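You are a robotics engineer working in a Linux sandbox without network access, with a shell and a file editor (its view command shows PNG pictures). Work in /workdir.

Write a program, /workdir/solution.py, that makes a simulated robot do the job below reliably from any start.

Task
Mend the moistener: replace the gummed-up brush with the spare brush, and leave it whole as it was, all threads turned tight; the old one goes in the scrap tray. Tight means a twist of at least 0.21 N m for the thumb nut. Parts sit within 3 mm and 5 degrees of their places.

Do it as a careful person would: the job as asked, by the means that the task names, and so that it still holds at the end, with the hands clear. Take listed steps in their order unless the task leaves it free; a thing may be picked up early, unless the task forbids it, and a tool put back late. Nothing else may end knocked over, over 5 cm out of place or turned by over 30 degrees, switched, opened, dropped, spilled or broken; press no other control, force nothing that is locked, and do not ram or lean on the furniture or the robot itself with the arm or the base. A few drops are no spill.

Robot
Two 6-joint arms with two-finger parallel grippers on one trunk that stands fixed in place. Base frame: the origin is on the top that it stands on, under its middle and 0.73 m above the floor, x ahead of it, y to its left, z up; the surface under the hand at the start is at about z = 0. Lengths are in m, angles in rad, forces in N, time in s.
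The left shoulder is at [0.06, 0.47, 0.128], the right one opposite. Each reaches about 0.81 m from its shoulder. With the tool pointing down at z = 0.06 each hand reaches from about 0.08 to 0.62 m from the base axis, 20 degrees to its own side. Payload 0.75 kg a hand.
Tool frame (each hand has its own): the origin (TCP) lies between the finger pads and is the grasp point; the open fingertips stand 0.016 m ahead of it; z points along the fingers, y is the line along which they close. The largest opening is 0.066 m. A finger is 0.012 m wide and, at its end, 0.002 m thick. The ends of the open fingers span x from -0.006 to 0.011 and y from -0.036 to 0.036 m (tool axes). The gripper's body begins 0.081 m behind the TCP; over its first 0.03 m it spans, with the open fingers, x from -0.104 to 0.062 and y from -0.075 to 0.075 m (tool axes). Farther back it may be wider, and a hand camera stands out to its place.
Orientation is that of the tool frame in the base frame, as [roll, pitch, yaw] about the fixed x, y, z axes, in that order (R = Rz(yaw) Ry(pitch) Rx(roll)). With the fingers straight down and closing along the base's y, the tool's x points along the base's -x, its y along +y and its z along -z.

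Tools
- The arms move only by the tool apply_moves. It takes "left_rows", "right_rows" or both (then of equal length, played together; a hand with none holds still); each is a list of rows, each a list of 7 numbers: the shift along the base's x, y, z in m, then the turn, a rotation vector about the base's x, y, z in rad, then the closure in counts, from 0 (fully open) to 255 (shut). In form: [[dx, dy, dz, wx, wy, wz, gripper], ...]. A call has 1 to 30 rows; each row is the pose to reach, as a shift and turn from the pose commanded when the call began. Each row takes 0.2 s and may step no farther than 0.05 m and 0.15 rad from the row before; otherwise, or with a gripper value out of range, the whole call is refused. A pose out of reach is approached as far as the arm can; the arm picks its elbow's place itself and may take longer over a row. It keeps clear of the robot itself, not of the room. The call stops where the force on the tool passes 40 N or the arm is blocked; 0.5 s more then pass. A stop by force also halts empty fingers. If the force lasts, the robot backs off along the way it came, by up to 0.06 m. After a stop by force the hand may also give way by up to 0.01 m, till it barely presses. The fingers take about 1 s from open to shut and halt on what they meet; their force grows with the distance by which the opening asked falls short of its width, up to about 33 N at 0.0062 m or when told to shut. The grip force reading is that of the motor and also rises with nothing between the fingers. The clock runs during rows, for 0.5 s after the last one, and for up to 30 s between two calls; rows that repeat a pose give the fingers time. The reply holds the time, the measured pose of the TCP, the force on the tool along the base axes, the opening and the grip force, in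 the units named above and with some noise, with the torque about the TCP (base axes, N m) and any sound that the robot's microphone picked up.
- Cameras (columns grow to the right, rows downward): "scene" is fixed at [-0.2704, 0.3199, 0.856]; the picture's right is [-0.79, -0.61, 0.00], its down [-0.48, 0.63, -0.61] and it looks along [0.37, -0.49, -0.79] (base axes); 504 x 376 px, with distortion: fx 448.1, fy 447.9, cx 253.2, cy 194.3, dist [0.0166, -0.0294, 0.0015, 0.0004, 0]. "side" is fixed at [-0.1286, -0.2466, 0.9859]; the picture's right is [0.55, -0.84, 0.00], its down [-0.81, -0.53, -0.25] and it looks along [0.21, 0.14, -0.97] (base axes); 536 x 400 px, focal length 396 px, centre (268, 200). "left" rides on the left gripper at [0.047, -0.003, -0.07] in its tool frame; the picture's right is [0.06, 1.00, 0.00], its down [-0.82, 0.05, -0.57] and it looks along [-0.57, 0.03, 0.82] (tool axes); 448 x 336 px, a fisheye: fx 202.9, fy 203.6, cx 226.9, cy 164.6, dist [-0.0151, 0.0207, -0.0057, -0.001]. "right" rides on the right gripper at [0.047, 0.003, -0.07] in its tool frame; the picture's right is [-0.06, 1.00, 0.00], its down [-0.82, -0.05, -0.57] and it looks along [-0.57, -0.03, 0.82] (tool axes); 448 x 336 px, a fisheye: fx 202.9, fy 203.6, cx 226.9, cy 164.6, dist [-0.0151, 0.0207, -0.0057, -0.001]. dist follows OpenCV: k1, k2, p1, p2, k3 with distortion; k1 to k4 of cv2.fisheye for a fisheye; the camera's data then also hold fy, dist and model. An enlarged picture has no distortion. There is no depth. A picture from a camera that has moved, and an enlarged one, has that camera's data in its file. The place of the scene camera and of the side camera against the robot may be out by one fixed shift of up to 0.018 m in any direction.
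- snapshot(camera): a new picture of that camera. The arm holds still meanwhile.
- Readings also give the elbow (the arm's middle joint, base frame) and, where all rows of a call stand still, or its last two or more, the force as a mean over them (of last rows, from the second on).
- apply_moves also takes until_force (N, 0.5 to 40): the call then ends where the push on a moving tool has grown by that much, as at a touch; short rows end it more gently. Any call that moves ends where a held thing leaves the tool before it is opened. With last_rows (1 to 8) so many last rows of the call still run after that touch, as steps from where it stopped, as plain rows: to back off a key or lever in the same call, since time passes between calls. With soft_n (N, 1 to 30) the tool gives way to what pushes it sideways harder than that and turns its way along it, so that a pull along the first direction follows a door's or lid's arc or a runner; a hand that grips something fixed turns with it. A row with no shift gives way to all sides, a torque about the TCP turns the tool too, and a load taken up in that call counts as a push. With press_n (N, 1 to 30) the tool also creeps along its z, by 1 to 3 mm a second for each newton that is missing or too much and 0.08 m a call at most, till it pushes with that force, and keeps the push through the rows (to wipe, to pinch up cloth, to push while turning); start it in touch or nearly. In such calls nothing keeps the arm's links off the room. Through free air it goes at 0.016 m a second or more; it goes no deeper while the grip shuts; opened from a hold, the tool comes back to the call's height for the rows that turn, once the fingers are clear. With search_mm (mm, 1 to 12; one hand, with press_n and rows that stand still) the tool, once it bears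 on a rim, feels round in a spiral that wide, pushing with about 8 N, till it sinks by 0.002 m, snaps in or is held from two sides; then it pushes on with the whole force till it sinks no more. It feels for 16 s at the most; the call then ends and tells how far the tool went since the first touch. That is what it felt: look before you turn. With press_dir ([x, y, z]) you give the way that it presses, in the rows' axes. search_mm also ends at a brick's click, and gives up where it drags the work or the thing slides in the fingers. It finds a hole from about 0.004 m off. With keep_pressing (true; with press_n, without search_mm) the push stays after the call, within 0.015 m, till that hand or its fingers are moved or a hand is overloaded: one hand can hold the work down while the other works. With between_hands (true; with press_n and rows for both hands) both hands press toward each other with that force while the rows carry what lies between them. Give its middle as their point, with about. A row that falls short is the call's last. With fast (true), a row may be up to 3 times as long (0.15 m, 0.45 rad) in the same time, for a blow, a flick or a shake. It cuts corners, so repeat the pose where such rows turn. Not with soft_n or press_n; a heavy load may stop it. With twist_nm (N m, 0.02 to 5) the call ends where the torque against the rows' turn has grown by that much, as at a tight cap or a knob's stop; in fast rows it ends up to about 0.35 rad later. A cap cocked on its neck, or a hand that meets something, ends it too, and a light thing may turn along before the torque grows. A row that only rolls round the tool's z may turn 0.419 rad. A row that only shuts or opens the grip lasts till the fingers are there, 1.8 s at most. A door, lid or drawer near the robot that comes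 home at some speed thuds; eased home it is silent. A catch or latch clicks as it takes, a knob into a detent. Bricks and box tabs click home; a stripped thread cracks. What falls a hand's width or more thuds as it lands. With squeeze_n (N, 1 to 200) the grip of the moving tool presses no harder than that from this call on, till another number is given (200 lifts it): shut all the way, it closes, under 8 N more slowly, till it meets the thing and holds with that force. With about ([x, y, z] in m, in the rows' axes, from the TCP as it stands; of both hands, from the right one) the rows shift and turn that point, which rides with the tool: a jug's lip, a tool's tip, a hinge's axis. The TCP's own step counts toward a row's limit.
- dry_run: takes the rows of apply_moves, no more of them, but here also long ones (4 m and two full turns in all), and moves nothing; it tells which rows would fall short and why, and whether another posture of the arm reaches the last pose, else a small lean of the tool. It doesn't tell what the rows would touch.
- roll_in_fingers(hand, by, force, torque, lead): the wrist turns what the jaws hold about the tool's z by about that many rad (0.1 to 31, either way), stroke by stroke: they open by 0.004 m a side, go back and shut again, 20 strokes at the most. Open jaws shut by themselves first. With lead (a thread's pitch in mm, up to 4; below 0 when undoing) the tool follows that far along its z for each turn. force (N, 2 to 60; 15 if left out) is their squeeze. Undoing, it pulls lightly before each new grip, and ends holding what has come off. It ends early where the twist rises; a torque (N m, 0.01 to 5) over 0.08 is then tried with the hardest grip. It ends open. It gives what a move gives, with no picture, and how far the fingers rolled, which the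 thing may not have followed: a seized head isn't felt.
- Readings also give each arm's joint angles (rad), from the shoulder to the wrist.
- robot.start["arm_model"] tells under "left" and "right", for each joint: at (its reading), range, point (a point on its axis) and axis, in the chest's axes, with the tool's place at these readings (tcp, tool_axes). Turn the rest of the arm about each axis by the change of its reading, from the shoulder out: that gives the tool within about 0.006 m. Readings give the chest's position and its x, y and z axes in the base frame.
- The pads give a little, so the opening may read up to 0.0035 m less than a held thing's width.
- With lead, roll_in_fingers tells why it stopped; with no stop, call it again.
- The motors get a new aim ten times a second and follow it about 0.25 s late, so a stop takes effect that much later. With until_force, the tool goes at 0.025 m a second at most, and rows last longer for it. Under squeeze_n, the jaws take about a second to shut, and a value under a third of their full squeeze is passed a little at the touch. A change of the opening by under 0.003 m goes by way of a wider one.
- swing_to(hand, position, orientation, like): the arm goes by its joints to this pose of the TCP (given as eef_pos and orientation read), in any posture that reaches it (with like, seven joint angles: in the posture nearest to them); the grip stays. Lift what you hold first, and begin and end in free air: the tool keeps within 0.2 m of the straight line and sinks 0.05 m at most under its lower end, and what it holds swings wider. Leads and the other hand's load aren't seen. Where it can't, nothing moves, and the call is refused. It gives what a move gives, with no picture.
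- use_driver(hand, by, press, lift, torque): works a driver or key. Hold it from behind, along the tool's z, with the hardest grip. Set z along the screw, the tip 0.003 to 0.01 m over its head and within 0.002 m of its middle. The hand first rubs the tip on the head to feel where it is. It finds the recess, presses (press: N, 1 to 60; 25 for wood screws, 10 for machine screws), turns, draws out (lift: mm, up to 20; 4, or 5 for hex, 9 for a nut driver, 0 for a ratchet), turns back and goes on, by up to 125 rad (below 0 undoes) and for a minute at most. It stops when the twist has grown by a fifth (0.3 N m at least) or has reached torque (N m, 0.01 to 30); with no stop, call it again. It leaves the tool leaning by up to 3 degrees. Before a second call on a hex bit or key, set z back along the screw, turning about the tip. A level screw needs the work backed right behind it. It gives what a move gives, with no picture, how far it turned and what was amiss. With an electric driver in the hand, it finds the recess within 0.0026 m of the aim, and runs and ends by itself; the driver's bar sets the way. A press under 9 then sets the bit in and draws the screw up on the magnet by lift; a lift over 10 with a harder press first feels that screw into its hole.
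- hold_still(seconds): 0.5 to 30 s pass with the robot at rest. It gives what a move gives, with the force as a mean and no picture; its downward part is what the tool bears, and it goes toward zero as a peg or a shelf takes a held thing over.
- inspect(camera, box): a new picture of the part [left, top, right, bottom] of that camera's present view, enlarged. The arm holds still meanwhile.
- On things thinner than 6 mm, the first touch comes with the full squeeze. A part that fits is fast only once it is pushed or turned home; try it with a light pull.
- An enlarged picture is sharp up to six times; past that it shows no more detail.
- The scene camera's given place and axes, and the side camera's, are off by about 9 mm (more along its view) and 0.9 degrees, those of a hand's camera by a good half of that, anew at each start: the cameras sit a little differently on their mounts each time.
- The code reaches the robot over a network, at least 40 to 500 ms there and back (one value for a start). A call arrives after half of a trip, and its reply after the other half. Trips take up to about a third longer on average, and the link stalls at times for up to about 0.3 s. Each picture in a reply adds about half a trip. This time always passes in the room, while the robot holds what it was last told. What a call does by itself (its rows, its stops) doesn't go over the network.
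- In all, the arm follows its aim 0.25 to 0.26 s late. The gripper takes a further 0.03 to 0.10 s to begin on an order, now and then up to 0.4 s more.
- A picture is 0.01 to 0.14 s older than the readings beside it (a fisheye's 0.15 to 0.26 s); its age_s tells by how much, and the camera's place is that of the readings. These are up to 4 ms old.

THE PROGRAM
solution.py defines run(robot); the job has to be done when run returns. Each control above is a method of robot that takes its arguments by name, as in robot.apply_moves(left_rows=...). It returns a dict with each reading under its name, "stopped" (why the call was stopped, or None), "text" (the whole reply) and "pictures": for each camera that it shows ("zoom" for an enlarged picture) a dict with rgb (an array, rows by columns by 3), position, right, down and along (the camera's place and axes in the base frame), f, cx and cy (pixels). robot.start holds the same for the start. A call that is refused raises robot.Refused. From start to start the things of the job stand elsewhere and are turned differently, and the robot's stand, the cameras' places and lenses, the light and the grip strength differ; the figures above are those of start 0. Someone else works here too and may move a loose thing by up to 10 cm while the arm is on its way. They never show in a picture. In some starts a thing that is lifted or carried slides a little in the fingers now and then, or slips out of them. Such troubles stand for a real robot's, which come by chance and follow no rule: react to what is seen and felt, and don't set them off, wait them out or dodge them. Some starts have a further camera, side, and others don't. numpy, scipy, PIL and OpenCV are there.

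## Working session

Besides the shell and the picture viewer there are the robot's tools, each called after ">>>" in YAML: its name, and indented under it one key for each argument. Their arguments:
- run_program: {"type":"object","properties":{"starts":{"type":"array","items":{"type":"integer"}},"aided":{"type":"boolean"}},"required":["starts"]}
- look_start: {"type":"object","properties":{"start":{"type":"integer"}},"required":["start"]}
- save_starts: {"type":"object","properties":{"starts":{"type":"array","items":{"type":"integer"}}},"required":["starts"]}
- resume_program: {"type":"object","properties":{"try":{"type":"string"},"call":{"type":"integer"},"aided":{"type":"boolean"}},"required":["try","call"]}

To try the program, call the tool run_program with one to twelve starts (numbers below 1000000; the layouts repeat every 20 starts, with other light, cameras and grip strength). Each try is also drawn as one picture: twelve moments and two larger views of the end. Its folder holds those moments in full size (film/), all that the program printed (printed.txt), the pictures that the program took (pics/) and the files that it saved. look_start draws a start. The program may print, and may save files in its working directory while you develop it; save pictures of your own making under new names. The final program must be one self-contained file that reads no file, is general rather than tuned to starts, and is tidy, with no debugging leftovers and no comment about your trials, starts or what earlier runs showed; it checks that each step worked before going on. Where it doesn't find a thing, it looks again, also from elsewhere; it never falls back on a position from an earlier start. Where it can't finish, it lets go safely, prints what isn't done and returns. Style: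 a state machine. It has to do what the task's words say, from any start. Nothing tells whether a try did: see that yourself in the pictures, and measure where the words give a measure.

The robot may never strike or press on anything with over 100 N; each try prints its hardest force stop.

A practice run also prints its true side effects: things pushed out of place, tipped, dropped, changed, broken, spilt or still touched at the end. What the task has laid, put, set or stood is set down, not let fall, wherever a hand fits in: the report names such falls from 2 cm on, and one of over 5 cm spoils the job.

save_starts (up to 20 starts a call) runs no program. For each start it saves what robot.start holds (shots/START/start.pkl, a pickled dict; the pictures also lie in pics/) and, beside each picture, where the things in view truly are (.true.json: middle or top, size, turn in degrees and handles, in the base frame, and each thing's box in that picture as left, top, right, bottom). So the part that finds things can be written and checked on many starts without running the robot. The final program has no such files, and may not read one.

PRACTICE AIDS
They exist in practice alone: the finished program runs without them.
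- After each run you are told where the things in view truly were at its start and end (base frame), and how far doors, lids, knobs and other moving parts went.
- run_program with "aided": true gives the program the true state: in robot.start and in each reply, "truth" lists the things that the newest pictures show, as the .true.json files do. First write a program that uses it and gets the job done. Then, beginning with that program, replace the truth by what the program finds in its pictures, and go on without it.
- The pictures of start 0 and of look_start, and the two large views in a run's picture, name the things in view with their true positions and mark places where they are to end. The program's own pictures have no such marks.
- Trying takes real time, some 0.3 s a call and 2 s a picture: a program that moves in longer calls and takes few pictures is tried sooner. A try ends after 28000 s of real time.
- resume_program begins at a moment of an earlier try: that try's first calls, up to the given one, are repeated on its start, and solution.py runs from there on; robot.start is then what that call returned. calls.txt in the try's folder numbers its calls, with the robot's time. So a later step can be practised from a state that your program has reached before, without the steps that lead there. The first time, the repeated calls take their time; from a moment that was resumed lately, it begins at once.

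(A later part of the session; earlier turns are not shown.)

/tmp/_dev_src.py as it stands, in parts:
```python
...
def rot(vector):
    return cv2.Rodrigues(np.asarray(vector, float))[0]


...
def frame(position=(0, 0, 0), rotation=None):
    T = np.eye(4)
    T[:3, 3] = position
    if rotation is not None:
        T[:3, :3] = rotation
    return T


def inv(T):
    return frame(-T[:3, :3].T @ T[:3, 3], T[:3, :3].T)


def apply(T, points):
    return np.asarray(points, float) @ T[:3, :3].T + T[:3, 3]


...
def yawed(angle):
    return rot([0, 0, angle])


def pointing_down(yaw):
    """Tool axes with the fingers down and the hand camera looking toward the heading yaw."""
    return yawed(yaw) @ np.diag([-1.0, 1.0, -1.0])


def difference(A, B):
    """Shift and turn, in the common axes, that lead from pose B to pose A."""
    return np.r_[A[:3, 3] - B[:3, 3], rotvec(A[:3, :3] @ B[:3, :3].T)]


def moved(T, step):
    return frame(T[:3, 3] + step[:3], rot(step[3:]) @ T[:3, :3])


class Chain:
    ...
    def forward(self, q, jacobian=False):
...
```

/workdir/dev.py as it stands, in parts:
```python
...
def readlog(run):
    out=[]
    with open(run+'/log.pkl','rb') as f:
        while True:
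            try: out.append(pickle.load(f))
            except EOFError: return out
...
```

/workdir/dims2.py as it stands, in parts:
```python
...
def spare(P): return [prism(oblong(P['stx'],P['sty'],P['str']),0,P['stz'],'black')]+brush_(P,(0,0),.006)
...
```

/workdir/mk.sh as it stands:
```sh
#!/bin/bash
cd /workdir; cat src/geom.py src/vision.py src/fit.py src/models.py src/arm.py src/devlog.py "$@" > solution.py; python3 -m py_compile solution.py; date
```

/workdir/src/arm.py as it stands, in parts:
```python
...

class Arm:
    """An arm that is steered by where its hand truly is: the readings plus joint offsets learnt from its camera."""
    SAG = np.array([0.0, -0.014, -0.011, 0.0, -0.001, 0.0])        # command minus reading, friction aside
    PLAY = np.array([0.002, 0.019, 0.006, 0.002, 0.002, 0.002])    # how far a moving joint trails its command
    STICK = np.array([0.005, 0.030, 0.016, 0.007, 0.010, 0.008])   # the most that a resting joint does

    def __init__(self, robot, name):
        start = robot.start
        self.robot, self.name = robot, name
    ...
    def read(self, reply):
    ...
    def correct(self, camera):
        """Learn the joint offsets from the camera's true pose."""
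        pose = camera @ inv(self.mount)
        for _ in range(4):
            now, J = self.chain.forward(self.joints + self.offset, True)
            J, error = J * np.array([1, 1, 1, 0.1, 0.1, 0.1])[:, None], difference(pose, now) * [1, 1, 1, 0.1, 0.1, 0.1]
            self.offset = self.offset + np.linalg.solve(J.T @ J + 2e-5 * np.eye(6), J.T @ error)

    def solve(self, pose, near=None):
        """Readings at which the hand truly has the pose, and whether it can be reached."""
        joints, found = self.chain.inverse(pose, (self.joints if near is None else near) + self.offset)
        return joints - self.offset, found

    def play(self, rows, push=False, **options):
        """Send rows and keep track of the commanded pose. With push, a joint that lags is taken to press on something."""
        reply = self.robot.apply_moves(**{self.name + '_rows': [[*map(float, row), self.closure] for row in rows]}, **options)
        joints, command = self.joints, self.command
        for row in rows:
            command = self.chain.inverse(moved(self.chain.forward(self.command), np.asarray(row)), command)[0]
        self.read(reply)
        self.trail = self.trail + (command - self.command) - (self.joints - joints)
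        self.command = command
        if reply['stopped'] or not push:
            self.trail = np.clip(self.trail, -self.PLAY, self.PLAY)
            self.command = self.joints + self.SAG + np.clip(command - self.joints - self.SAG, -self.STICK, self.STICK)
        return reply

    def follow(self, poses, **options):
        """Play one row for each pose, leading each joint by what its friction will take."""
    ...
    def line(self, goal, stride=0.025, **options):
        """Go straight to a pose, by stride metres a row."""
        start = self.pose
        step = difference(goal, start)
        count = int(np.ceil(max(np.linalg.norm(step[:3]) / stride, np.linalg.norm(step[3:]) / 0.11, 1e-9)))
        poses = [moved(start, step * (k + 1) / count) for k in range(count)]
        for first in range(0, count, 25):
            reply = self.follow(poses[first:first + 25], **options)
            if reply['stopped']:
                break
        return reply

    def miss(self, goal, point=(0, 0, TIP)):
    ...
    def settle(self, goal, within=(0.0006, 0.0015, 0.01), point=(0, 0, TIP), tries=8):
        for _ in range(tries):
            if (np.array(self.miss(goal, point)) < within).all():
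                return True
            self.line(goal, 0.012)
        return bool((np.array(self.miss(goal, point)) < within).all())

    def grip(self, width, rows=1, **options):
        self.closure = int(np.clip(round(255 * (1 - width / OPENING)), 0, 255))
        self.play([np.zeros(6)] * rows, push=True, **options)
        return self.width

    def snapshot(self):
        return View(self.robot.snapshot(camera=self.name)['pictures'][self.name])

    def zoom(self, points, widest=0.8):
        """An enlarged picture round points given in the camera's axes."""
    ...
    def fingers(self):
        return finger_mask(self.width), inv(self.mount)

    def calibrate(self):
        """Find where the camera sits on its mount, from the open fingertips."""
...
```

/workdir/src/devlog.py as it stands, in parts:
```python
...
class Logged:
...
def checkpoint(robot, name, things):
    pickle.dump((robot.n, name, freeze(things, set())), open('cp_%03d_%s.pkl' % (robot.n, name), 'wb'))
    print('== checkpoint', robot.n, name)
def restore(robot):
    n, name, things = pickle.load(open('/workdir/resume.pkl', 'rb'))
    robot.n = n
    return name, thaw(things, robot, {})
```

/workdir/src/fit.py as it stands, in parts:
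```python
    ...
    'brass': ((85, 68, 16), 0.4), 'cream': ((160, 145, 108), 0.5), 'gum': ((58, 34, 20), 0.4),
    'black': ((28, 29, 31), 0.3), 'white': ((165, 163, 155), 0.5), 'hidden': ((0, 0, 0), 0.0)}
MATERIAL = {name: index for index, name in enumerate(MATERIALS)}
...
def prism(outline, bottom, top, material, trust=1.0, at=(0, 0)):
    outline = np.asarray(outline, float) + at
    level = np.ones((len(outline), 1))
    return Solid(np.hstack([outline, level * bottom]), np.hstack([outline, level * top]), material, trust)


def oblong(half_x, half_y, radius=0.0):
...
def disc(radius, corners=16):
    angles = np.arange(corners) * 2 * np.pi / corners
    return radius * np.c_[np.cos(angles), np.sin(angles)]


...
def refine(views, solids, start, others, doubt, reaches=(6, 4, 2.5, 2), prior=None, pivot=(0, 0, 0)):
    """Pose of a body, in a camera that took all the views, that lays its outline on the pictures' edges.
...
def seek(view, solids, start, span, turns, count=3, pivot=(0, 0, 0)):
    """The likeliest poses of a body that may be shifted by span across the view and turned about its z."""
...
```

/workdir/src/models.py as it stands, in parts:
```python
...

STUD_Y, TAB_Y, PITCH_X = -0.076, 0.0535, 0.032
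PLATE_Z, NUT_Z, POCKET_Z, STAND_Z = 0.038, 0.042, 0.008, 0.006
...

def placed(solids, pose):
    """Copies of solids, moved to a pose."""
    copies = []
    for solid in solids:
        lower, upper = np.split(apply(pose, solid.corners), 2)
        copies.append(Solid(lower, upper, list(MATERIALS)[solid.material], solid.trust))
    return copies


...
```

```bash
cd /workdir && python3 - <<'E'
s=open('src/models.py').read()
a=s.index("STUD_Y, TAB_Y"); b=s.index("def placed")
s=s[:a]+'''STUD_Y, PIN_Y, TAB_Y, PITCH_X = -0.076, 0.080, 0.053, 0.032
PLATE_Z, NUT_Z, POCKET_Z, STAND_Z, FLOOR_Z = 0.038, 0.042, 0.008, 0.006, 0.004
THREAD, LEAD = 0.008, 0.00125                                # the nut's travel on its stud, in all and for each turn
TIP, PAD_X, OPENING = 0.016, 0.003, 0.066                    # fingertips and pad middle from the TCP; widest opening


def basin(half_x, half_y, height, wall, material):
    solids = [prism(oblong(half_x, half_y), 0.0, FLOOR_Z, material)]
    for side in (1, -1):
        solids += [prism(oblong(wall / 2, half_y), 0.0, height, material, at=(side * (half_x - wall / 2), 0)),
                   prism(oblong(half_x, wall / 2), 0.0, height, material, at=(0, side * (half_y - wall / 2)))]
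    return solids


def tub():
    solids = basin(0.056, 0.092, 0.033, 0.0037, 'blue') + [prism(oblong(0.0523, 0.046), FLOOR_Z, 0.03, 'white')]
    solids += [prism(oblong(0.01, 0.038), 0.029, 0.0301, 'ferrule', 0.5, (k * PITCH_X, 0)) for k in (-1, 0, 1)]
    for y, post, top in ((STUD_Y, 0.0106, 0.0592), (PIN_Y, 0.0075, 0.0485)):
        solids += [prism(disc(post), FLOOR_Z, PLATE_Z, 'steel', 0.3, (0, y)), prism(disc(0.004), PLATE_Z, top, 'ferrule', 0.7, (0, y))]
    return solids


def plate():
    slot_x, slot_y = 0.0078, 0.0322
    end = np.vstack([oblong(0.05, 0.092, 0.0075)[:8], [[-0.05, slot_y], [0.05, slot_y]]])
    borders = [-0.05] + [k * PITCH_X + side * slot_x for k in (-1, 0, 1) for side in (-1, 1)] + [0.05]
    solids = [prism(side * end, 0.0, 0.004, 'steel') for side in (1, -1)]
    solids += [prism(oblong((b - a) / 2, slot_y), 0.0, 0.004, 'steel', at=((a + b) / 2, 0)) for a, b in zip(borders[::2], borders[1::2])]
    solids += [prism(disc(0.0052), 0.003, 0.0041, 'ferrule', 0.5, (0, y)) for y in (STUD_Y, PIN_Y)]
    return solids + [prism(oblong(0.0233, 0.0058), 0.004, 0.0345, 'yellow', at=(0, TAB_Y))]


def nut(corners):
    knob = disc(0.014 if corners == 12 else 0.0137, corners) @ yawed(np.pi / 12)[:2, :2]
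    return [prism(disc(0.0082), 0.0, 0.0127, 'brass', 0.5), prism(knob, 0.0127, 0.0247, 'red'),
            prism(disc(0.0043, 12), 0.024, 0.0248, 'bore', 0.5)]


def brush(bristles):
    return [prism(oblong(0.008, 0.036), 0.0, 0.0297, 'black'),
            prism(oblong(0.0064, 0.0307), 0.0297, 0.05, 'ferrule'),
            prism(oblong(0.005, 0.03), 0.05, 0.0687, bristles, 0.3)]


TUB, PLATE, ROUND_NUT, NUT = tub(), plate(), nut(24), nut(12)
CLEAN_BRUSH, GUMMED_BRUSH = brush('cream'), brush('gum')
STAND = [prism(oblong(0.026, 0.05, 0.0037), 0.0, 0.02, 'black')]
TRAY = basin(0.06, 0.075, 0.04, 0.003, 'red')


'''+s[b:]
open('src/models.py','w').write(s)
s=open('src/fit.py').read()
s=s.replace("'hidden': ((0, 0, 0), 0.0)}","'bore': ((55, 10, 8), 0.3),\n    'hidden': ((0, 0, 0), 0.0)}")
open('src/fit.py','w').write(s)

s=open('src/arm.py').read()
s=s.replace('''    def play(self''','''    def posture(self, pose):
        """Readings at which the hand has the pose, with the wrist rolled either way; None if there are none."""
        for roll in (self.joints[5], 0.0, -2.0, 2.0):
            joints, found = self.solve(pose, np.r_[self.joints[:5], roll])
            if found:
                return joints
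        return None

    def play(self''')
s=s.replace('''        poses = [moved(start, step * (k + 1) / count) for k in range(count)]
        for first in range(0, count, 25):
            reply = self.follow(poses[first:first + 25], **options)
            if reply['stopped']:
                break
        return reply
''','''        return self.trace([moved(start, step * (k + 1) / count) for k in range(count)], **options)

    def travel(self, goal, stride=0.03):
        """Go straight to a pose while the wrist turns the way that its joints allow."""
        start, joints = self.pose, self.posture(goal)
        if joints is None:
            raise Trouble(f'a place is out of the {self.name} hand\\'s reach')
        shift, turn = goal[:3, 3] - start[:3, 3], joints - self.joints
        count = int(np.ceil(max(np.linalg.norm(shift) / stride, np.abs(turn).sum() / 0.2, np.abs(turn).max() / 0.11, 1e-9)))
        return self.trace([frame(start[:3, 3] + share * shift, self.chain.forward(self.joints + self.offset + share * turn)[:3, :3])
                           for share in np.arange(1, count + 1) / count])

    def trace(self, poses, **options):
        for first in range(0, len(poses), 14):
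            reply = self.follow(poses[first:first + 14], **options)
            if reply['stopped']:
                break
        return reply
''')
s=s.replace('''class Arm:''','''class Trouble(Exception):
    """The job can't be carried on."""


class Arm:''')
open('src/arm.py','w').write(s)
E
cat > src/job.py <<'E'

# ---------------------------------------------------------------- the job

def raised(pose, height):
    return frame([0, 0, height]) @ pose


def hand_pose(point, heading, lean=0.0):
    """The hand with its fingertips' middle at a point, facing heading and leaning so that the tips lead."""
    return frame(point, pointing_down(heading) @ rot([0, -lean, 0])) @ frame([-PAD_X, 0, -TIP])


def corners(solids):
    return np.vstack([solid.corners for solid in solids])


def box(centre, radius):
    return np.asarray(centre) + radius * np.vstack([np.eye(3), -np.eye(3)])


class Thing:
    """A thing on the bench, in the moistener (where seat is its place) or in a hand (where grasp is)."""

    def __init__(self, name, solids, pivot, pose=None, seat=None):
        self.name, self.solids, self.pivot = name, solids, np.array(pivot, float)
        self.pose, self.seat, self.seated = pose, seat, seat is not None
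        self.arm = self.grasp = None


class Job:
    def __init__(self, robot):
        self.robot = robot
        self.left, self.right = Arm(robot, 'left'), Arm(robot, 'right')
        self.tub = Thing('moistener', TUB, (0, 0, 0.04))
        self.plate = Thing('keeper plate', PLATE, (0, 0.02, 0.005), seat=frame([0, 0, PLATE_Z]))
        self.nut = Thing('thumb nut', ROUND_NUT, (0, 0, 0.02), seat=frame([0, STUD_Y, NUT_Z]))
        self.old = Thing('gummed-up brush', GUMMED_BRUSH, (0, 0, 0.04), seat=frame([0, 0, POCKET_Z]))
        self.spare = Thing('spare brush', CLEAN_BRUSH, (0, 0, 0.04))
        self.others = [Thing('clean brush', CLEAN_BRUSH, (0, 0, 0.04), seat=frame([k * PITCH_X, 0, POCKET_Z])) for k in (-1, 1)]
        self.stand = Thing('brush stand', STAND, (0, 0, 0.02))
        self.tray = Thing('scrap tray', TRAY, (0, 0, 0.02))
        self.things = [self.tub, self.plate, self.nut, self.old, self.spare, self.stand, self.tray] + self.others

    # ---- seeing

    def where(self, thing):
        if thing.arm is not None:
            return thing.arm.pose @ thing.grasp
        return self.tub.pose @ thing.seat if thing.seated else thing.pose

    def measure(self, arm, things, doubt, span=0.0, details=(), pivot=None):
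        """Pose of the first of some things that keep together, as the arm's camera sees it, and how well it fits."""
        guess, to_camera = self.where(things[0]), inv(arm.camera)
        pivot = things[0].pivot if pivot is None else pivot
        solids = things[0].solids + [s for t in things[1:] for s in placed(t.solids, inv(guess) @ self.where(t))]
        scene = [arm.fingers()] + [(t.solids, to_camera @ self.where(t)) for t in self.things
                                   if t not in things and self.where(t) is not None]
        prior, views = to_camera @ guess, [arm.snapshot()]
        starts = [prior] + (seek(views[0], solids, prior, span, (-0.06, 0, 0.06), pivot=pivot) if span else [])
        pose = max((refine(views, solids, start, lambda _: scene, doubt, (8, 6, 4, 3) if span else (6, 4, 3), pivot=pivot)
                    for start in starts), key=lambda fit: fit[1])[0]
        views += [arm.zoom(apply(pose, points)) for points in [corners(solids), *details]]
        pose, agreement = refine(views, solids, pose, lambda _: scene, doubt, (4, 3, 2), None if span else prior, pivot)
        print('   saw', things[0].name, '%.2f' % agreement, (difference(arm.camera @ pose @ frame(pivot), guess @ frame(pivot)) * 1000).round(1))  # DEV
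        return arm.camera @ pose, agreement

    def sight_moistener(self, arm, span=0.0, details=(), pivot=None):
        """Set the arm's idea of where its hand is by the moistener, which is fixed to the bench."""
        things = [self.tub] + [thing for thing in self.things if thing.seated]
        pose, agreement = self.measure(arm, things, [0.01] * 3 + [0.1 if span else 0.02] * 3, span, details, pivot)
        arm.correct(self.tub.pose @ inv(pose) @ arm.camera)
        return agreement

    def sight_held(self, thing):
        pose, agreement = self.measure(thing.arm, [thing], [0.003] * 3 + [0.03] * 3)
        thing.grasp = inv(thing.arm.pose) @ pose
        return agreement

    def sight_loose(self, arm, thing, span=0.0):
        things = [thing] + ([self.stand] if thing is self.spare else [])
        pose, agreement = self.measure(arm, things, [0.01] * 3 + [0.02, 0.02, 0.1], span)
        change = pose @ inv(thing.pose)
        for thing in things:
            thing.pose = change @ thing.pose
        return agreement

    # ---- moving

    def hardship(self, arm, pose):
        """How ill a pose suits an arm: near the end of its reach or of its wrist's roll, or near the trunk."""
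        joints = arm.posture(pose)
        if joints is None:
            return np.inf
        body = apply(pose, [[-0.1, 0, -0.09], [0.06, 0, -0.09], [0, 0.075, -0.06], [0, -0.075, -0.06]])
        return (4 * max(0.7 - joints[2], 0) + 2 * max(abs(joints[5]) - 2.5, 0) + 0.02 * abs(joints[5])
                + 40 * max(0.09 - np.linalg.norm(body[:, :2], axis=1).min(), 0))

    def choose(self, holds, places, arms=None):
        """The arm and the hold, given in the thing's axes with a cost, that suit all the thing's places best."""
        options = [(cost + max(self.hardship(arm, raised(place @ hold, height)) for place in places for height in (0, 0.085)), arm, hold)
                   for arm in arms or (self.left, self.right) for hold, cost in holds]
        cost, arm, hold = min(options, key=lambda option: option[0])
        if not np.isfinite(cost):
            raise Trouble('no hand reaches')
        print('   chose', arm.name, round(cost, 2), hold[:3, 0].round(2))  # DEV
        return arm, hold

    def cross(self, arm, goal, height=0.15):
        """Rise, cross the bench over everything on it, and come down to a pose."""
        if arm.pose[2, 3] < height - 0.01:
            arm.line(raised(arm.pose, height - arm.pose[2, 3]))
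        arm.travel(raised(goal, max(height - goal[2, 3], 0)))
        if goal[2, 3] < height:
            arm.line(goal)

    def rest(self, arm):
        side = 1 if arm is self.left else -1
        self.cross(arm, hand_pose([0.24, side * 0.36, 0.22], -side * 0.6))

    def lower(self, arm, goal, point, step=0.004):
        """Sink step by step to a pose, keeping a point of the hand in line; returns the height left when it goes no further."""
        left, stalls = (apply(arm.pose, point) - apply(goal, point))[2], 0
        while left > 0.0007 and stalls < 3:
            arm.line(raised(goal, max(left - step, 0)), step)
            now = (apply(arm.pose, point) - apply(goal, point))[2]
            print('      lower %.1f' % (now * 1000), ((apply(arm.pose, point) - apply(goal, point))[:2] * 1000).round(1), arm.force, arm.reply['stopped'] or '')  # DEV
            stalls = stalls + 1 if left - now < 0.25 * min(step, left) else 0
            left = now
        return left

    def set_down(self, thing, pose, opening):
        arm = thing.arm
        goal = pose @ inv(thing.grasp)
        arm.line(raised(goal, 0.035))
        arm.line(raised(goal, 0.02), 0.008)
        arm.line(raised(goal, -0.015), 0.004, until_force=6)
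        self.let_go(thing, opening)

    def let_go(self, thing, opening):
        arm = thing.arm
        thing.pose, thing.arm = self.where(thing), None
        arm.grip(opening)
        arm.line(arm.pose @ frame([0, 0, -0.045]), 0.012)

    def grab(self, arm, thing, hold, opening):
        for height, span in ((0.075, 0.03), (0.04, 0.0)):
            goal = self.where(thing) @ hold @ frame([0, 0, -height])
            if span:
                self.cross(arm, goal)
                arm.grip(opening)
            else:
                arm.line(goal, 0.012)
            self.sight_moistener(arm, span) if thing.seated else self.sight_loose(arm, thing, span)
        goal = self.where(thing) @ hold
        arm.settle(goal @ frame([0, 0, -0.034]), (0.001, 0.004, 0.015), tries=4)
        arm.line(goal @ frame([0, 0, -0.012]), 0.008)
        arm.settle(goal, (0.001, 0.002, 0.015), tries=4)
        arm.grip(0.0)
        thing.grasp, thing.arm, thing.seated = inv(arm.pose) @ self.where(thing), arm, False
        print('   grabbed', thing.name, arm.width)  # DEV

    def lift(self, thing, height):
        arm = thing.arm
        start = arm.pose
        for level in (0.008, 0.025, height):
            arm.line(raised(start, level), 0.008)

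    # ---- states

    def survey(self):
        T = {t['name']: t for c in ('scene', 'side', 'left', 'right') for t in self.robot.snapshot(camera=c)['truth']}  # DEV
        at = lambda name, z: frame([*T[name]['centre'][:2], z], yawed(np.radians(T[name]['yaw'] + 90)))  # DEV
        self.tub.pose, self.tray.pose = at('keeper plate', 0), at('scrap tray', 0)  # DEV
        self.spare.pose, self.stand.pose = at('spare brush', STAND_Z), at('spare brush', 0)  # DEV
        self.spare.seat = self.old.seat
        for arm in (self.left, self.right):
            self.rest(arm)
            arm.calibrate()
        return 'undo_nut'

    def stroke_start(self, arm, height, sense):
        """The pose over the stud from which the wrist can roll a whole stroke; sense is 1 to undo and -1 to tighten."""
        stud = self.tub.pose @ frame([0, STUD_Y, height], pointing_down(np.pi / 2))
        return stud @ frame(rotation=yawed(-arm.posture(stud)[5] + sense * STROKE / 2))

    def undo_nut(self):
        arm = self.right
        self.cross(arm, self.tub.pose @ frame([0, STUD_Y + 0.02, 0.17], pointing_down(np.pi / 2)))
        self.sight_moistener(arm, 0.03)
        arm.travel(self.stroke_start(arm, 0.11, 1))
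        self.sight_moistener(arm, pivot=(0, STUD_Y, 0.05))
        risen = 0.0
        while risen < THREAD + 0.0002:
            arm.grip(0.04)
            if risen:
                arm.roll(-STROKE)
            arm.settle(self.stroke_start(arm, 0.074 + risen, 1), (0.001, 0.0015, 0.015), tries=4)
            arm.grip(0.0)
            arm.roll(STROKE, push=True)
            risen += LEAD * STROKE / (2 * np.pi)
        self.nut.grasp = inv(arm.pose) @ frame([*arm.pose[:2, 3], NUT_Z + risen], arm.pose[:3, :3] @ pointing_down(0).T)
        self.nut.arm, self.nut.seated, self.nut.solids = arm, False, NUT
        self.lift(self.nut, 0.045)
        self.sight_held(self.nut)
        return 'park_nut'

    def park_nut(self):
        arm = self.nut.arm
        spot = frame([0.2, -0.3, 0] if np.linalg.norm(self.stand.pose[:2, 3] - [0.2, -0.3]) > 0.14 else [0.3, -0.45, 0], yawed(0.9))  # DEV
        self.cross(arm, raised(spot @ inv(self.nut.grasp), 0.06))
        self.set_down(self.nut, spot, 0.045)
        self.rest(arm)
        return 'take_plate'

    def plate_holds(self):
        return [(hand_pose([0, TAB_Y, 0.015], heading), 0.0) for heading in (0, np.pi)]

    def brush_holds(self):
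        return [(hand_pose([0, -np.sin(heading) * lean * 0.03, 0.039], heading, lean), lean)
                for heading in (np.pi / 2, -np.pi / 2) for lean in (0, 0.12, 0.24, 0.36)]

    def take_plate(self):
        arm, hold = self.choose(self.plate_holds(), [self.where(self.plate)])
        self.grab(arm, self.plate, hold, 0.019)
        self.lift(self.plate, 0.06)
        self.sight_held(self.plate)
        self.plate_arm = arm
        return 'park_plate'

    def park_plate(self):
        arm = self.plate.arm
        spot = frame([0.33, 0.48, 0] if arm is self.left else [0.4, -0.5, 0])  # DEV
        self.cross(arm, raised(spot @ inv(self.plate.grasp), 0.06))
        self.set_down(self.plate, spot, 0.03)
        if arm is self.right:
            self.rest(arm)
        return 'take_old'

    def take_old(self):
        arm, hold = self.choose(self.brush_holds(), [self.where(self.old), self.tray.pose])
        self.grab(arm, self.old, hold, 0.02)
        self.lift(self.old, 0.085)
        self.sight_held(self.old)
        return 'scrap_old'

    def scrap_old(self):
        arm = self.old.arm
        self.cross(arm, raised(self.tray.pose @ inv(self.old.grasp), 0.09))
        self.sight_loose(arm, self.tray, 0.03)
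        self.set_down(self.old, raised(self.tray.pose, FLOOR_Z), 0.03)
        self.rest(arm)
        return 'take_spare'

    def take_spare(self):
        arm, hold = self.choose(self.brush_holds(), [self.where(self.spare), self.tub.pose @ self.spare.seat])
        self.grab(arm, self.spare, hold, 0.03)
        self.lift(self.spare, 0.06)
        self.sight_held(self.spare)
        return 'seat_spare'

    def seat(self, thing, levels, point, details=()):
        """Bring a held thing down on its seat, looking again at each of the levels over it."""
        arm = thing.arm
        goal = lambda: self.tub.pose @ thing.seat @ inv(thing.grasp)
        self.cross(arm, raised(goal(), levels[0]))
        for level in levels:
            if level != levels[0]:
                arm.line(raised(goal(), level + 0.008), 0.012)
                if self.lower(arm, raised(goal(), level), apply(thing.grasp, point)) > 0.003:
                    break
            self.sight_moistener(arm, 0.02 if level == levels[0] else 0.0, details if level == levels[0] else (), apply(thing.seat, point))
            self.sight_held(thing)
            arm.settle(raised(goal(), level - 0.002), (0.0007, 0.003, 0.012), apply(thing.grasp, point), 4)
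            print('      truth', level, [(t['centre'], t['yaw'], t['tilt']) for t in self.robot.snapshot(camera=arm.name)['truth'] if t['name'] == thing.name], (self.where(thing) @ frame([0, 0, 0.036 if thing is self.spare else 0.018 if thing is self.plate else 0.0125]))[:3, 3])  # DEV
        return goal()

    def seat_spare(self):
        goal = self.seat(self.spare, (0.08, 0.034), (0, 0, 0))
        left = self.lower(self.spare.arm, raised(goal, -0.003), self.spare.grasp[:3, 3])
        arm = self.spare.arm
        self.let_go(self.spare, 0.02)
        self.spare.seated = True
        self.rest(arm)
        return 'fetch_plate'

    def fetch_plate(self):
        arm, hold = self.choose(self.plate_holds(), [self.where(self.plate), self.tub.pose @ self.plate.seat], [self.plate_arm])
        self.grab(arm, self.plate, hold, 0.03)
        self.lift(self.plate, 0.06)
        self.sight_held(self.plate)
        return 'seat_plate'

    def seat_plate(self):
        goal = self.seat(self.plate, (0.075, 0.052), (0, 0, 0))
        left = self.lower(self.plate.arm, raised(goal, -0.003), self.plate.grasp[:3, 3])
        arm = self.plate.arm
        self.let_go(self.plate, 0.019)
        self.plate.seated = True
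        if arm is self.left:
            self.rest(arm)
        return 'fetch_nut'

    def fetch_nut(self):
        arm = self.right
        self.nut.solids = ROUND_NUT
        self.nut.pose = frame(self.nut.pose[:3, 3], yawed(0.9))
        hold = frame([0, 0, 0.032], pointing_down(0))
        self.grab(arm, self.nut, hold, 0.045)
        self.nut.solids = NUT
        self.lift(self.nut, 0.06)
        self.sight_held(self.nut)
        return 'seat_nut'

    def seat_nut(self):
        arm = self.nut.arm
        self.nut.seat = frame([0, STUD_Y, NUT_Z + THREAD], yawed(np.pi / 2))
        goal = self.seat(self.nut, (0.06, 0.038), (0, 0, 0), [box((0, STUD_Y, 0.05), 0.015)])
        left = self.lower(arm, raised(goal, -0.003), self.nut.grasp[:3, 3])
        return 'tighten'

    def tighten(self):
        return None


STROKE = np.radians(300)
E
cat > devrun.py <<'E'

def run(robot):
    robot = Logged(robot)
    if 'arm_model' in robot.start and robot.start['t'] < 1:
        job, state = Job(robot), 'survey'
    else:
        state, job = restore(robot)
    while state:
        checkpoint(robot, state, job)
        state = getattr(job, state)()
        if 'truth' in robot.start:
            print('   TRUTH', [(t['name'][:6], t['centre'], t['yaw'], t['tilt']) for t in robot.snapshot(camera='scene')['truth'] if t['name'][:4] in ('thum', 'keep', 'gumm', 'spar')])
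E
./mk.sh src/job.py devrun.py
```

```text
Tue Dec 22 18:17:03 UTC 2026
```

>>> run_program:
  starts: [2]
  aided: true

```text
start 2: the program ran to its end; ended at 368 s after 325 calls; force stops 0; side effects: wet nut is still touched; picture: runs/011_start2/film.png
truly, at the start (base frame, m): clean brush middle [0.208, 0.05, 0.044], turned -90.0 degrees; spare brush middle [0.358, -0.159, 0.042], turned -76.0 degrees; clean brush middle [0.272, 0.05, 0.044], turned -90.0 degrees; keeper plate middle [0.24, 0.05, 0.056], turned -90.0 degrees; thumb nut middle [0.24, -0.026, 0.055], turned -90.0 degrees; gummed-up brush middle [0.24, 0.05, 0.044], turned -90.0 degrees; wet scrap top [0.23, 0.29, 0.004], turned -90.0 degrees; brush stand middle [0.358, -0.159, 0.01], turned -76.0 degrees; scrap tray middle [0.23, 0.29, 0.02], turned -90.0 degrees; leaflet middle [0.589, -0.022, 0.133], turned -80.0 degrees
truly, at the end (base frame, m): clean brush middle [0.208, 0.05, 0.044], turned -90.0 degrees; spare brush middle [0.24, 0.049, 0.044], turned -90.0 degrees; clean brush middle [0.272, 0.05, 0.044], turned -90.0 degrees; keeper plate middle [0.236, 0.295, 0.058], turned -89.0 degrees; thumb nut middle [0.24, -0.026, 0.062], turned 14.0 degrees; gummed-up brush middle [0.235, 0.295, 0.04], turned -89.0 degrees; wet scrap top [0.231, 0.29, 0.004], turned -90.0 degrees; brush stand middle [0.358, -0.159, 0.01], turned -76.0 degrees; scrap tray middle [0.231, 0.29, 0.02], turned -90.0 degrees; leaflet middle [0.589, -0.022, 0.133], turned -80.0 degrees
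 -89.0, 0)] [0.2396 0.0499 0.1089]
      lower 49.5 [-0.4  1.1] [ 2.5 -6.2  3.9] 
      lower 42.5 [-0.4  1.3] [-0.4 -1.2  4.5] 
      lower 36.8 [0.8 0.3] [ 1.2 -3.4  4.1] 
      lower 31.1 [0.9 0. ] [ 1.6 -2.7  5.2] 
      lower 25.2 [0.3 0.1] [ 0.8 -2.2  4.6] 
      lower 18.9 [-0.1  0.6] [ 1.6 -1.9  5.1] 
      lower 12.9 [-0.4  1.1] [ 2.4 -2.9  5.3] 
      lower 6.8 [-1.6  0.4] [ 0.5 -0.8  4.6] 
      lower 1.1 [-0.3  0. ] [ 0.6 -3.   4.3] 
      lower -0.3 [0.6 0.1] [ 1.3 -3.7  5.6] 
   TRUTH [('spare ', [0.24, 0.049, 0.044], -90.0, 0), ('keeper', [0.236, 0.295, 0.058], -89.0, 0), ('thumb ', [0.193, -0.3, 0.013], -24.0, 0), ('gummed', [0.235, 0.295, 0.04], -89.0, 1)]
== checkpoint 268 fetch_nut
   saw thumb nut 0.47 [  3.   -1.6   9.5  -1.8 -32.6 105.5]
   saw thumb nut 0.39 [ 0.6  2.2 -1.7 -4.  -9.7  8.2]
   grabbed thumb nut 0.0267
   saw thumb nut 0.75 [  2.4   3.   -1.8 -23.2  53.9 -79.5]
   TRUTH [('spare ', [0.24, 0.049, 0.044], -90.0, 0), ('keeper', [0.236, 0.295, 0.058], -89.0, 0), ('thumb ', [0.196, -0.298, 0.072], -23.0, 1), ('gummed', [0.235, 0.295, 0.04], -89.0, 1)]
== checkpoint 288 seat_nut
   saw moistener 0.55 [  2.5  -2.    1.2 -17.2   5.9   5.5]
   saw thumb nut 0.65 [-0.  -0.   0.  16.4  0.7 -5.9]
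      truth 0.06 [([0.242, -0.026, 0.121], 15.0, 1)] [ 0.2408 -0.0237  0.121 ]
      lower 4.6 [-0.6 -0.6] [0.4 2.8 1.4] 
      lower -4.9 [-1.  -2.4] [0.4 2.1 5. ] 
   saw moistener 0.61 [-0.5  1.8 -2.3  0.3  3.5 -1.9]
   saw thumb nut 0.66 [  0.1  -0.2   0.4 -20.3  -0.3  -6.3]
      truth 0.038 [([0.241, -0.026, 0.096], 15.0, 1)] [ 0.2403 -0.0258  0.0984]
      lower 36.2 [-0.5  0.5] [2.3 2.3 1.4] 
      lower 33.0 [-0.2  0.2] [0.6 1.4 4.1] 
      lower 29.6 [-0.3 -0. ] [0.8 1.3 4.6] 
      lower 25.0 [-0.6 -0.9] [-0.7  0.5  4. ] 
      lower 19.6 [ 0.5 -0.5] [-0.4  1.9  4.5] 
      lower 15.5 [ 0.5 -1.3] [ 2.3  0.9 11.2] 
      lower 10.2 [-1.   0.8] [0.4 2.8 4.3] 
      lower 5.1 [-1.3  1.5] [1.5 3.4 6.5] 
      lower 5.0 [-1.4  1.7] [ 1.4  7.2 16.9] 
      lower 4.9 [-1.4  1.9] [-0.6  4.2 20.8] 
      lower 4.9 [-1.4  1.9] [-2.9  4.5 22.2] 
   TRUTH [('spare ', [0.24, 0.049, 0.044], -90.0, 0), ('keeper', [0.236, 0.295, 0.058], -89.0, 0), ('thumb ', [0.24, -0.026, 0.062], 14.0, 0), ('gummed', [0.235, 0.295, 0.04], -89.0, 1)]
== checkpoint 324 tighten
   TRUTH [('spare ', [0.24, 0.049, 0.044], -90.0, 0), ('keeper', [0.236, 0.295, 0.058], -89.0, 0), ('thumb ', [0.24, -0.026, 0.062], 14.0, 0), ('gummed', [0.235, 0.295, 0.04], -89.0, 1)]
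```

```bash
cd /workdir && cut -c1-220 runs/011_start2/printed.txt | sed -n 1,95p
```

```text
== checkpoint 0 survey
   TRUTH [('spare ', [0.358, -0.159, 0.042], -76.0, 0), ('keeper', [0.24, 0.05, 0.056], -90.0, 0), ('thumb ', [0.24, -0.026, 0.055], -90.0, 0), ('gummed', [0.24, 0.05, 0.044], -90.0, 0)]
== checkpoint 12 undo_nut
   saw moistener 0.76 [-12.8  -5.3   6.4  33.3 106.5 -19.3]
   saw moistener 0.87 [-0.1  1.3 -0.3 -6.4 14.9  8.9]
   saw thumb nut 0.73 [ 0.3  0.  -0.9 28.9  4.5 73.3]
   TRUTH [('spare ', [0.358, -0.159, 0.042], -76.0, 0), ('keeper', [0.24, 0.05, 0.056], -90.0, 0), ('thumb ', [0.239, -0.026, 0.112], 144.0, 1), ('gummed', [0.24, 0.05, 0.044], -90.0, 0)]
== checkpoint 74 park_nut
   TRUTH [('spare ', [0.358, -0.159, 0.042], -76.0, 0), ('keeper', [0.24, 0.05, 0.056], -90.0, 0), ('thumb ', [0.193, -0.3, 0.013], -24.0, 0), ('gummed', [0.24, 0.05, 0.044], -90.0, 0)]
== checkpoint 86 take_plate
   chose left 0.02 [-1.  0.  0.]
   saw moistener 0.89 [  7.9  11.8  -4.7  51.4 -15.2  24.8]
   saw moistener 0.84 [ 0.3 -0.1  0.8  0.5  7.5 -3. ]
   grabbed keeper plate 0.0115
   saw keeper plate 0.47 [ -0.8  -2.   -5.   23.1 -31.5   1.7]
   TRUTH [('spare ', [0.358, -0.159, 0.042], -76.0, 0), ('keeper', [0.24, 0.05, 0.056], -90.0, 0), ('thumb ', [0.193, -0.3, 0.013], -24.0, 0), ('gummed', [0.24, 0.05, 0.044], -90.0, 0)]
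== checkpoint 105 park_plate
   TRUTH [('spare ', [0.358, -0.159, 0.042], -76.0, 0), ('keeper', [0.24, 0.05, 0.056], -90.0, 0), ('thumb ', [0.193, -0.3, 0.013], -24.0, 0), ('gummed', [0.24, 0.05, 0.044], -90.0, 0)]
== checkpoint 115 take_old
   chose left 0.01 [-0.  1.  0.]
   saw moistener 0.44 [ -0.2  -5.    2.2 -32.5   2.4  -0.6]
   saw moistener 0.47 [-0.6 -0.9 -1.4 26.1 -2.7 -0.6]
   grabbed gummed-up brush 0.0118
   saw gummed-up brush 0.61 [  0.1  -0.6   2.6 -17.9  -8.2   1.1]
   TRUTH [('spare ', [0.358, -0.159, 0.042], -76.0, 0), ('keeper', [0.241, 0.051, 0.143], -90.0, 0), ('thumb ', [0.193, -0.3, 0.013], -24.0, 0), ('gummed', [0.24, 0.052, 0.131], -90.0, 0)]
== checkpoint 141 scrap_old
   saw scrap tray 0.67 [-1.6  3.8 -8.8  5.3 12.   1.6]
   TRUTH [('spare ', [0.358, -0.159, 0.042], -76.0, 0), ('keeper', [0.236, 0.295, 0.058], -89.0, 0), ('thumb ', [0.193, -0.3, 0.013], -24.0, 0), ('gummed', [0.235, 0.295, 0.04], -89.0, 1)]
== checkpoint 153 take_spare
   chose right 0.14 [-0.   -0.99 -0.12]
   saw spare brush 0.83 [ 3.8  1.8 -1.7 -5.8 -4.1 -5.5]
   saw spare brush 0.88 [-0.8  0.6  0.3  1.9 -1.4  2. ]
   grabbed spare brush 0.0119
   saw spare brush 0.77 [-0.3  0.7 -0.4 15.9  6.7 -0. ]
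   TRUTH [('spare ', [0.358, -0.158, 0.103], -76.0, 0), ('keeper', [0.236, 0.295, 0.058], -89.0, 0), ('thumb ', [0.193, -0.3, 0.013], -24.0, 0), ('gummed', [0.235, 0.295, 0.04], -89.0, 1)]
== checkpoint 173 seat_spare
   saw moistener 0.78 [ -0.1   0.8   1.4   6.2 -12.5  -4.5]
   saw spare brush 0.68 [-0.1  0.8 -2.6  6.7 -5.   1.3]
      truth 0.08 [([0.24, 0.05, 0.125], -90.0, 1)] [0.24   0.0506 0.1218]
      lower 2.2 [-0.5 -2. ] [1.6 4.1 4.3] 
      lower -0.0 [ 0.6 -0.6] [0.5 1.5 2.6] 
   saw moistener 0.46 [ 0.6  4.2 -1.5 30.6  7.9  0.4]
   saw spare brush 0.65 [ 0.   0.2  0.  23.1 -3.3  0.5]
      truth 0.034 [([0.241, 0.05, 0.075], -90.0, 1)] [0.2402 0.0504 0.0737]
      lower 24.7 [-0.7 -2. ] [-1.6 -6.5  0.2] 
      lower 21.0 [-0.4 -1. ] [2.6 5.5 3.3] 
      lower 15.8 [-0.7  0.6] [ 5.1 10.1  1.8] 
      lower 9.8 [-1.   0.7] [-2.3 -3.3  2.4] 
      lower 5.4 [-1.6  1.3] [0.3 6.3 3.7] 
      lower 1.5 [-1.2  1.1] [-0.3  4.9  5. ] 
      lower 0.4 [-1.2  0.9] [ 2.2 12.2 12. ] 
   TRUTH [('spare ', [0.24, 0.049, 0.044], -90.0, 0), ('keeper', [0.236, 0.295, 0.058], -89.0, 0), ('thumb ', [0.193, -0.3, 0.013], -24.0, 0), ('gummed', [0.235, 0.295, 0.04], -89.0, 1)]
== checkpoint 207 fetch_plate
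   chose left 0.02 [-1.  0.  0.]
   saw keeper plate 0.04 [  16.2  -32.5   16.1 -163.5 -104.2  -90.4]
   saw keeper plate 0.04 [ -1.9  -0.1   0.3   1.   -2.5 -15.2]
   grabbed keeper plate 0.0
   saw keeper plate 0.05 [ 0.1 -0.1  0.1 -0.1  0.1  0.5]
   TRUTH [('spare ', [0.24, 0.049, 0.044], -90.0, 0), ('keeper', [0.236, 0.295, 0.058], -89.0, 0), ('thumb ', [0.193, -0.3, 0.013], -24.0, 0), ('gummed', [0.235, 0.295, 0.04], -89.0, 1)]
== checkpoint 231 seat_plate
   saw moistener 0.83 [  0.4   4.8  -3.   10.  -11.5   2.2]
   saw keeper plate 0.45 [ -0.3  -0.   -2.9  12.9 -12.    2.2]
      truth 0.075 [([0.236, 0.295, 0.058], -89.0, 0)] [0.2412 0.0514 0.1272]
      lower 4.2 [-0.2 -1.4] [ 0.8 -2.   4.9] 
      lower -2.2 [-0.7  0.2] [ 1.3 -3.2  4.1] 
   saw moistener 0.79 [ 0.2  0.2  0.5 -6.  -4.6  2. ]
   saw keeper plate 0.42 [ 0.2  0.3  3.6  2.8 -2.9  5.5]
      truth 0.052 [([0.236, 0.295, 0.058], -89.0, 0)] [0.2396 0.0499 0.1089]
      lower 49.5 [-0.4  1.1] [ 2.5 -6.2  3.9] 
      lower 42.5 [-0.4  1.3] [-0.4 -1.2  4.5] 
      lower 36.8 [0.8 0.3] [ 1.2 -3.4  4.1] 
      lower 31.1 [0.9 0. ] [ 1.6 -2.7  5.2] 
      lower 25.2 [0.3 0.1] [ 0.8 -2.2  4.6] 
      lower 18.9 [-0.1  0.6] [ 1.6 -1.9  5.1] 
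      lower 12.9 [-0.4  1.1] [ 2.4 -2.9  5.3] 
      lower 6.8 [-1.6  0.4] [ 0.5 -0.8  4.6] 
      lower 1.1 [-0.3  0. ] [ 0.6 -3.   4.3] 
      lower -0.3 [0.6 0.1] [ 1.3 -3.7  5.6] 
   TRUTH [('spare ', [0.24, 0.049, 0.044], -90.0, 0), ('keeper', [0.236, 0.295, 0.058], -89.0, 0), ('thumb ', [0.193, -0.3, 0.013], -24.0, 0), ('gummed', [0.235, 0.295, 0.04], -89.0, 1)]
== checkpoint 268 fetch_nut
   saw thumb nut 0.47 [  3.   -1.6   9.5  -1.8 -32.6 105.5]
   saw thumb nut 0.39 [ 0.6  2.2 -1.7 -4.  -9.7  8.2]
   grabbed thumb nut 0.0267
   saw thumb nut 0.75 [  2.4   3.   -1.8 -23.2  53.9 -79.5]
   TRUTH [('spare ', [0.24, 0.049, 0.044], -90.0, 0), ('keeper', [0.236, 0.295, 0.058], -89.0, 0), ('thumb ', [0.196, -0.298, 0.072], -23.0, 1), ('gummed', [0.235, 0.295, 0.04], -89.0, 1)]
== checkpoint 288 seat_nut
   saw moistener 0.55 [  2.5  -2.    1.2 -17.2   5.9   5.5]
   saw thumb nut 0.65 [-0.  -0.   0.  16.4  0.7 -5.9]
      truth 0.06 [([0.242, -0.026, 0.121], 15.0, 1)] [ 0.2408 -0.0237  0.121 ]
      lower 4.6 [-0.6 -0.6] [0.4 2.8 1.4] 
      lower -4.9 [-1.  -2.4] [0.4 2.1 5. ] 
   saw moistener 0.61 [-0.5  1.8 -2.3  0.3  3.5 -1.9]
   saw thumb nut 0.66 [  0.1  -0.2   0.4 -20.3  -0.3  -6.3]
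      truth 0.038 [([0.241, -0.026, 0.096], 15.0, 1)] [ 0.2403 -0.0258  0.0984]
      lower 36.2 [-0.5  0.5] [2.3 2.3 1.4] 
```

View /workdir/runs/011_start2/film.png

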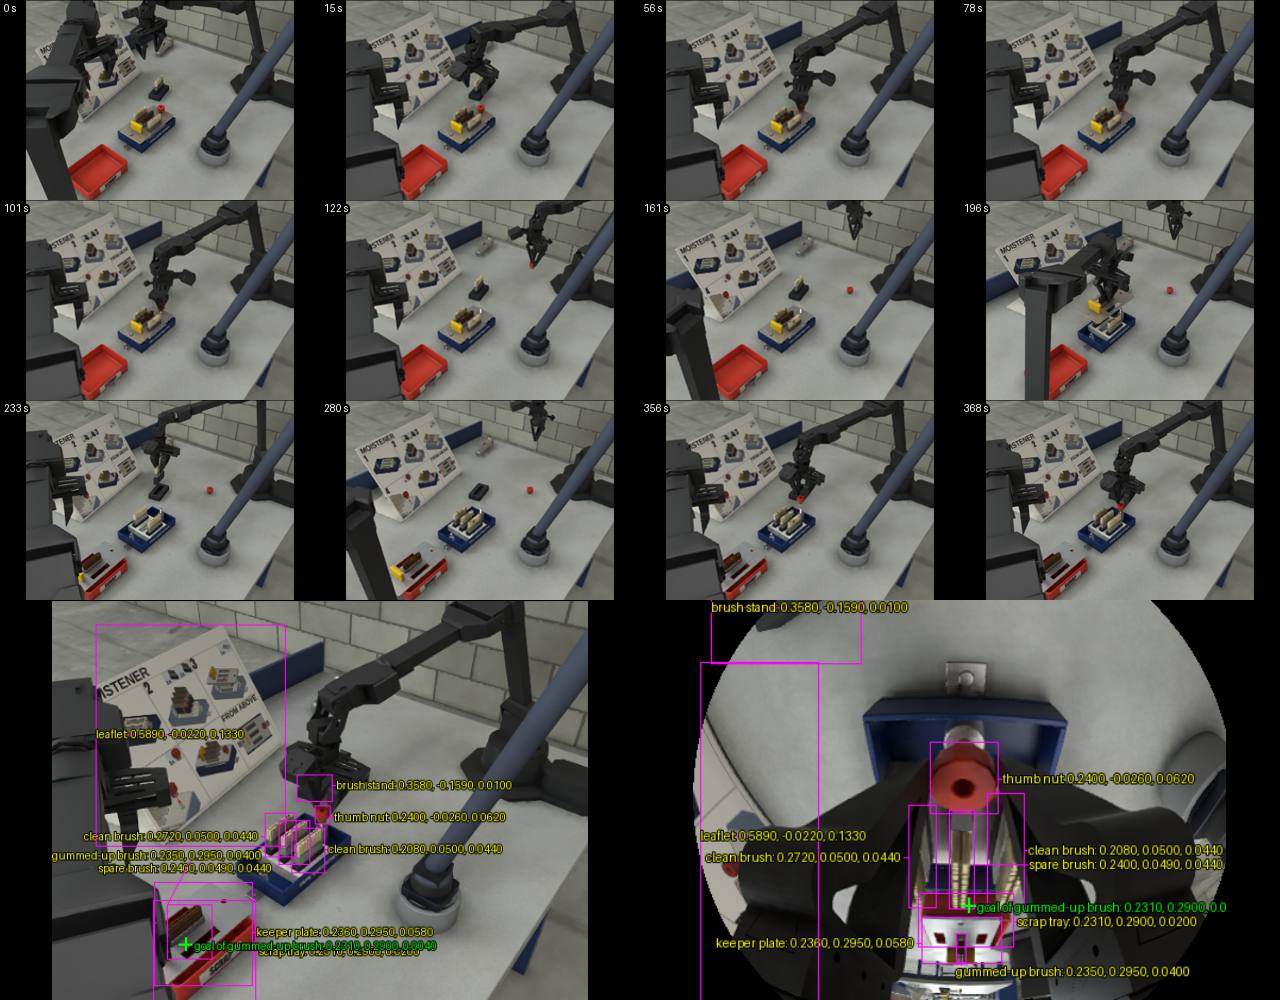

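```bash
cd /workdir && cat > showlog.py <<'E'
import sys
from dev import *
run,a,b=sys.argv[1],int(sys.argv[2]),int(sys.argv[3])
L=readlog(run)
off=int(sys.argv[4]) if len(sys.argv)>4 else 0
for i,(name,k,r) in enumerate(L):
    if not a<=i+off<=b: continue
    if name=='apply_moves':
        s='left' if 'left_rows' in k else 'right'; rows=np.array(k[s+'_rows'])
        print(i+off,s,len(rows),(rows[-1,:6]*1000).round(),rows[-1,6],{x:y for x,y in k.items() if 'rows' not in x},'| t',r['t'],r[s+'_eef_pos'],'F',r[s+'_force'],'M',r[s+'_moment'],'w',r[s+'_gripper_width'],r[s+'_grip_force'],r['stopped'] or '',{x:y for x,y in r.items() if 'sound' in x or 'heard' in x or 'micro' in x} or '')
    else: print(i+off,name,k,[(t['name'][:6],t['centre'],t['tilt']) for t in r.get('truth',[]) if t['name'][:4] in sys.argv[5:]])
E
python3 showlog.py runs/011_start2 93 108 0 keep; ls runs/011_start2/pics/*.png | xargs -n1 basename | tr '\n' ' '
```

```text
93 left 4 [  5.   8. -53.  81.  -0.  25.] 182.0 {} | t 143.1 [0.2477, 0.1085, 0.1058] F [0.3, -2.5, 4.9] M [0.25, 0.19, -0.01] w 0.0186 0.0  
94 snapshot {'camera': 'left'} [('keeper', [0.24, 0.05, 0.056], 0)]
95 inspect {'camera': 'left', 'box': [106, 43, 295, 170]} [('keeper', [0.24, 0.05, 0.056], 0)]
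96 left 1 [ 1.  0. -6.  1. 11. -5.] 182.0 {} | t 144.8 [0.2487, 0.1085, 0.1004] F [0.1, -3.6, 5.3] M [0.33, 0.1, -0.02] w 0.0186 0.0  
97 left 3 [  0.   1. -23.   0.   3.  -8.] 182.0 {} | t 146.0 [0.2484, 0.1095, 0.0776] F [1.3, -3.2, 4.3] M [0.25, 0.18, 0.05] w 0.0186 0.1  
98 left 1 [  0.  -0. -12.  -3.   1.  -0.] 182.0 {} | t 146.8 [0.2497, 0.1093, 0.0655] F [1.9, -2.5, 4.3] M [0.29, 0.09, -0.02] w 0.0186 0.0  
99 left 1 [0. 0. 0. 0. 0. 0.] 255.0 {} | t 147.9 [0.2497, 0.1096, 0.0647] F [3.1, -6.8, 12.9] M [0.37, 0.27, 0.06] w 0.0115 32.7  
100 left 2 [  2.  -4.  24. -37. -19.   0.] 255.0 {} | t 148.9 [0.2493, 0.1096, 0.0676] F [-0.1, -0.3, -9.5] M [-0.3, -0.17, -0.02] w 0.0115 33.4  
101 left 3 [-0.  1. 22. -3. -5.  4.] 255.0 {} | t 150.1 [0.2492, 0.1112, 0.0896] F [-2.0, 0.5, -9.0] M [-0.2, -0.12, 0.07] w 0.0115 32.8  
102 left 5 [-0.  1. 37. -4. -4.  8.] 255.0 {} | t 152.1 [0.2505, 0.1105, 0.1282] F [-1.3, 3.3, -1.0] M [-0.06, 0.04, 0.02] w 0.0001 22.8 stopped in row 5 (left hand): the held thing left the tool; the commanded pose is now the measured one 
103 snapshot {'camera': 'left'} [('keeper', [0.24, 0.05, 0.056], 0)]
104 inspect {'camera': 'left', 'box': [106, 43, 308, 187]} [('keeper', [0.24, 0.05, 0.056], 0)]
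105 snapshot {'camera': 'scene'} [('keeper', [0.24, 0.05, 0.056], 0)]
106 left 1 [-1.  1. 25. -9. -5.  2.] 255.0 {} | t 153.6 [0.2491, 0.1123, 0.1389] F [-0.7, 0.9, -6.8] M [-0.21, -0.19, 0.01] w 0.0001 23.2  
107 left 14 [ 68. 340.  -6.  16.  82.  -2.] 255.0 {} | t 157.1 [0.3146, 0.4493, 0.1504] F [-8.7, 1.0, -4.9] M [-0.11, -0.31, 0.05] w 0.0001 22.0  
108 left 4 [ 17.  96.   1. -31.  14.   1.] 255.0 {} | t 158.6 [0.3321, 0.5448, 0.1504] F [-8.8, -3.5, -5.2] M [0.08, -0.21, 0.0] w 0.0001 22.3  
000_left.png 000_right.png 000_scene.png 000_side.png 001_scene.png 002_side.png 003_left.png 004_right.png 006_left.png 007_zoom.png 011_right.png 012_zoom.png 013_scene.png 016_right.png 017_zoom.png 022_right.png 023_zoom.png 090_right.png 091_zoom.png 092_scene.png 106_scene.png 112_left.png 113_zoom.png 115_left.png 116_zoom.png 125_left.png 126_zoom.png 127_scene.png 138_scene.png 145_left.png 146_zoom.png 148_left.png 149_zoom.png 164_left.png 165_zoom.png 166_scene.png 169_left.png 170_zoom.png 179_scene.png 183_right.png 184_zoom.png 187_right.png 188_zoom.png 198_right.png 199_zoom.png 200_scene.png 204_right.png 205_zoom.png 206_right.png 207_zoom.png 211_right.png 216_right.png 217_zoom.png 218_right.png 219_zoom.png 222_right.png 236_scene.png 240_left.png 241_zoom.png 243_left.png 244_zoom.png 259_left.png 260_zoom.png 261_scene.png 266_left.png 267_zoom.png 268_left.png 269_zoom.png 274_left.png 279_left.png 280_zoom.png 281_left.png 282_zoom.png 283_left.png 300_scene.png 304_right.png 305_zoom.png 307_right.png 308_zoom.png 318_right.png 319_zoom.png 320_scene.png 324_right.png 325_zoom.png 326_zoom.png 327_right.png 328_zoom.png 333_right.png 337_right.png 338_zoom.png 339_right.png 340_zoom.png 345_right.png 357_scene.png 358_scene.png 
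```

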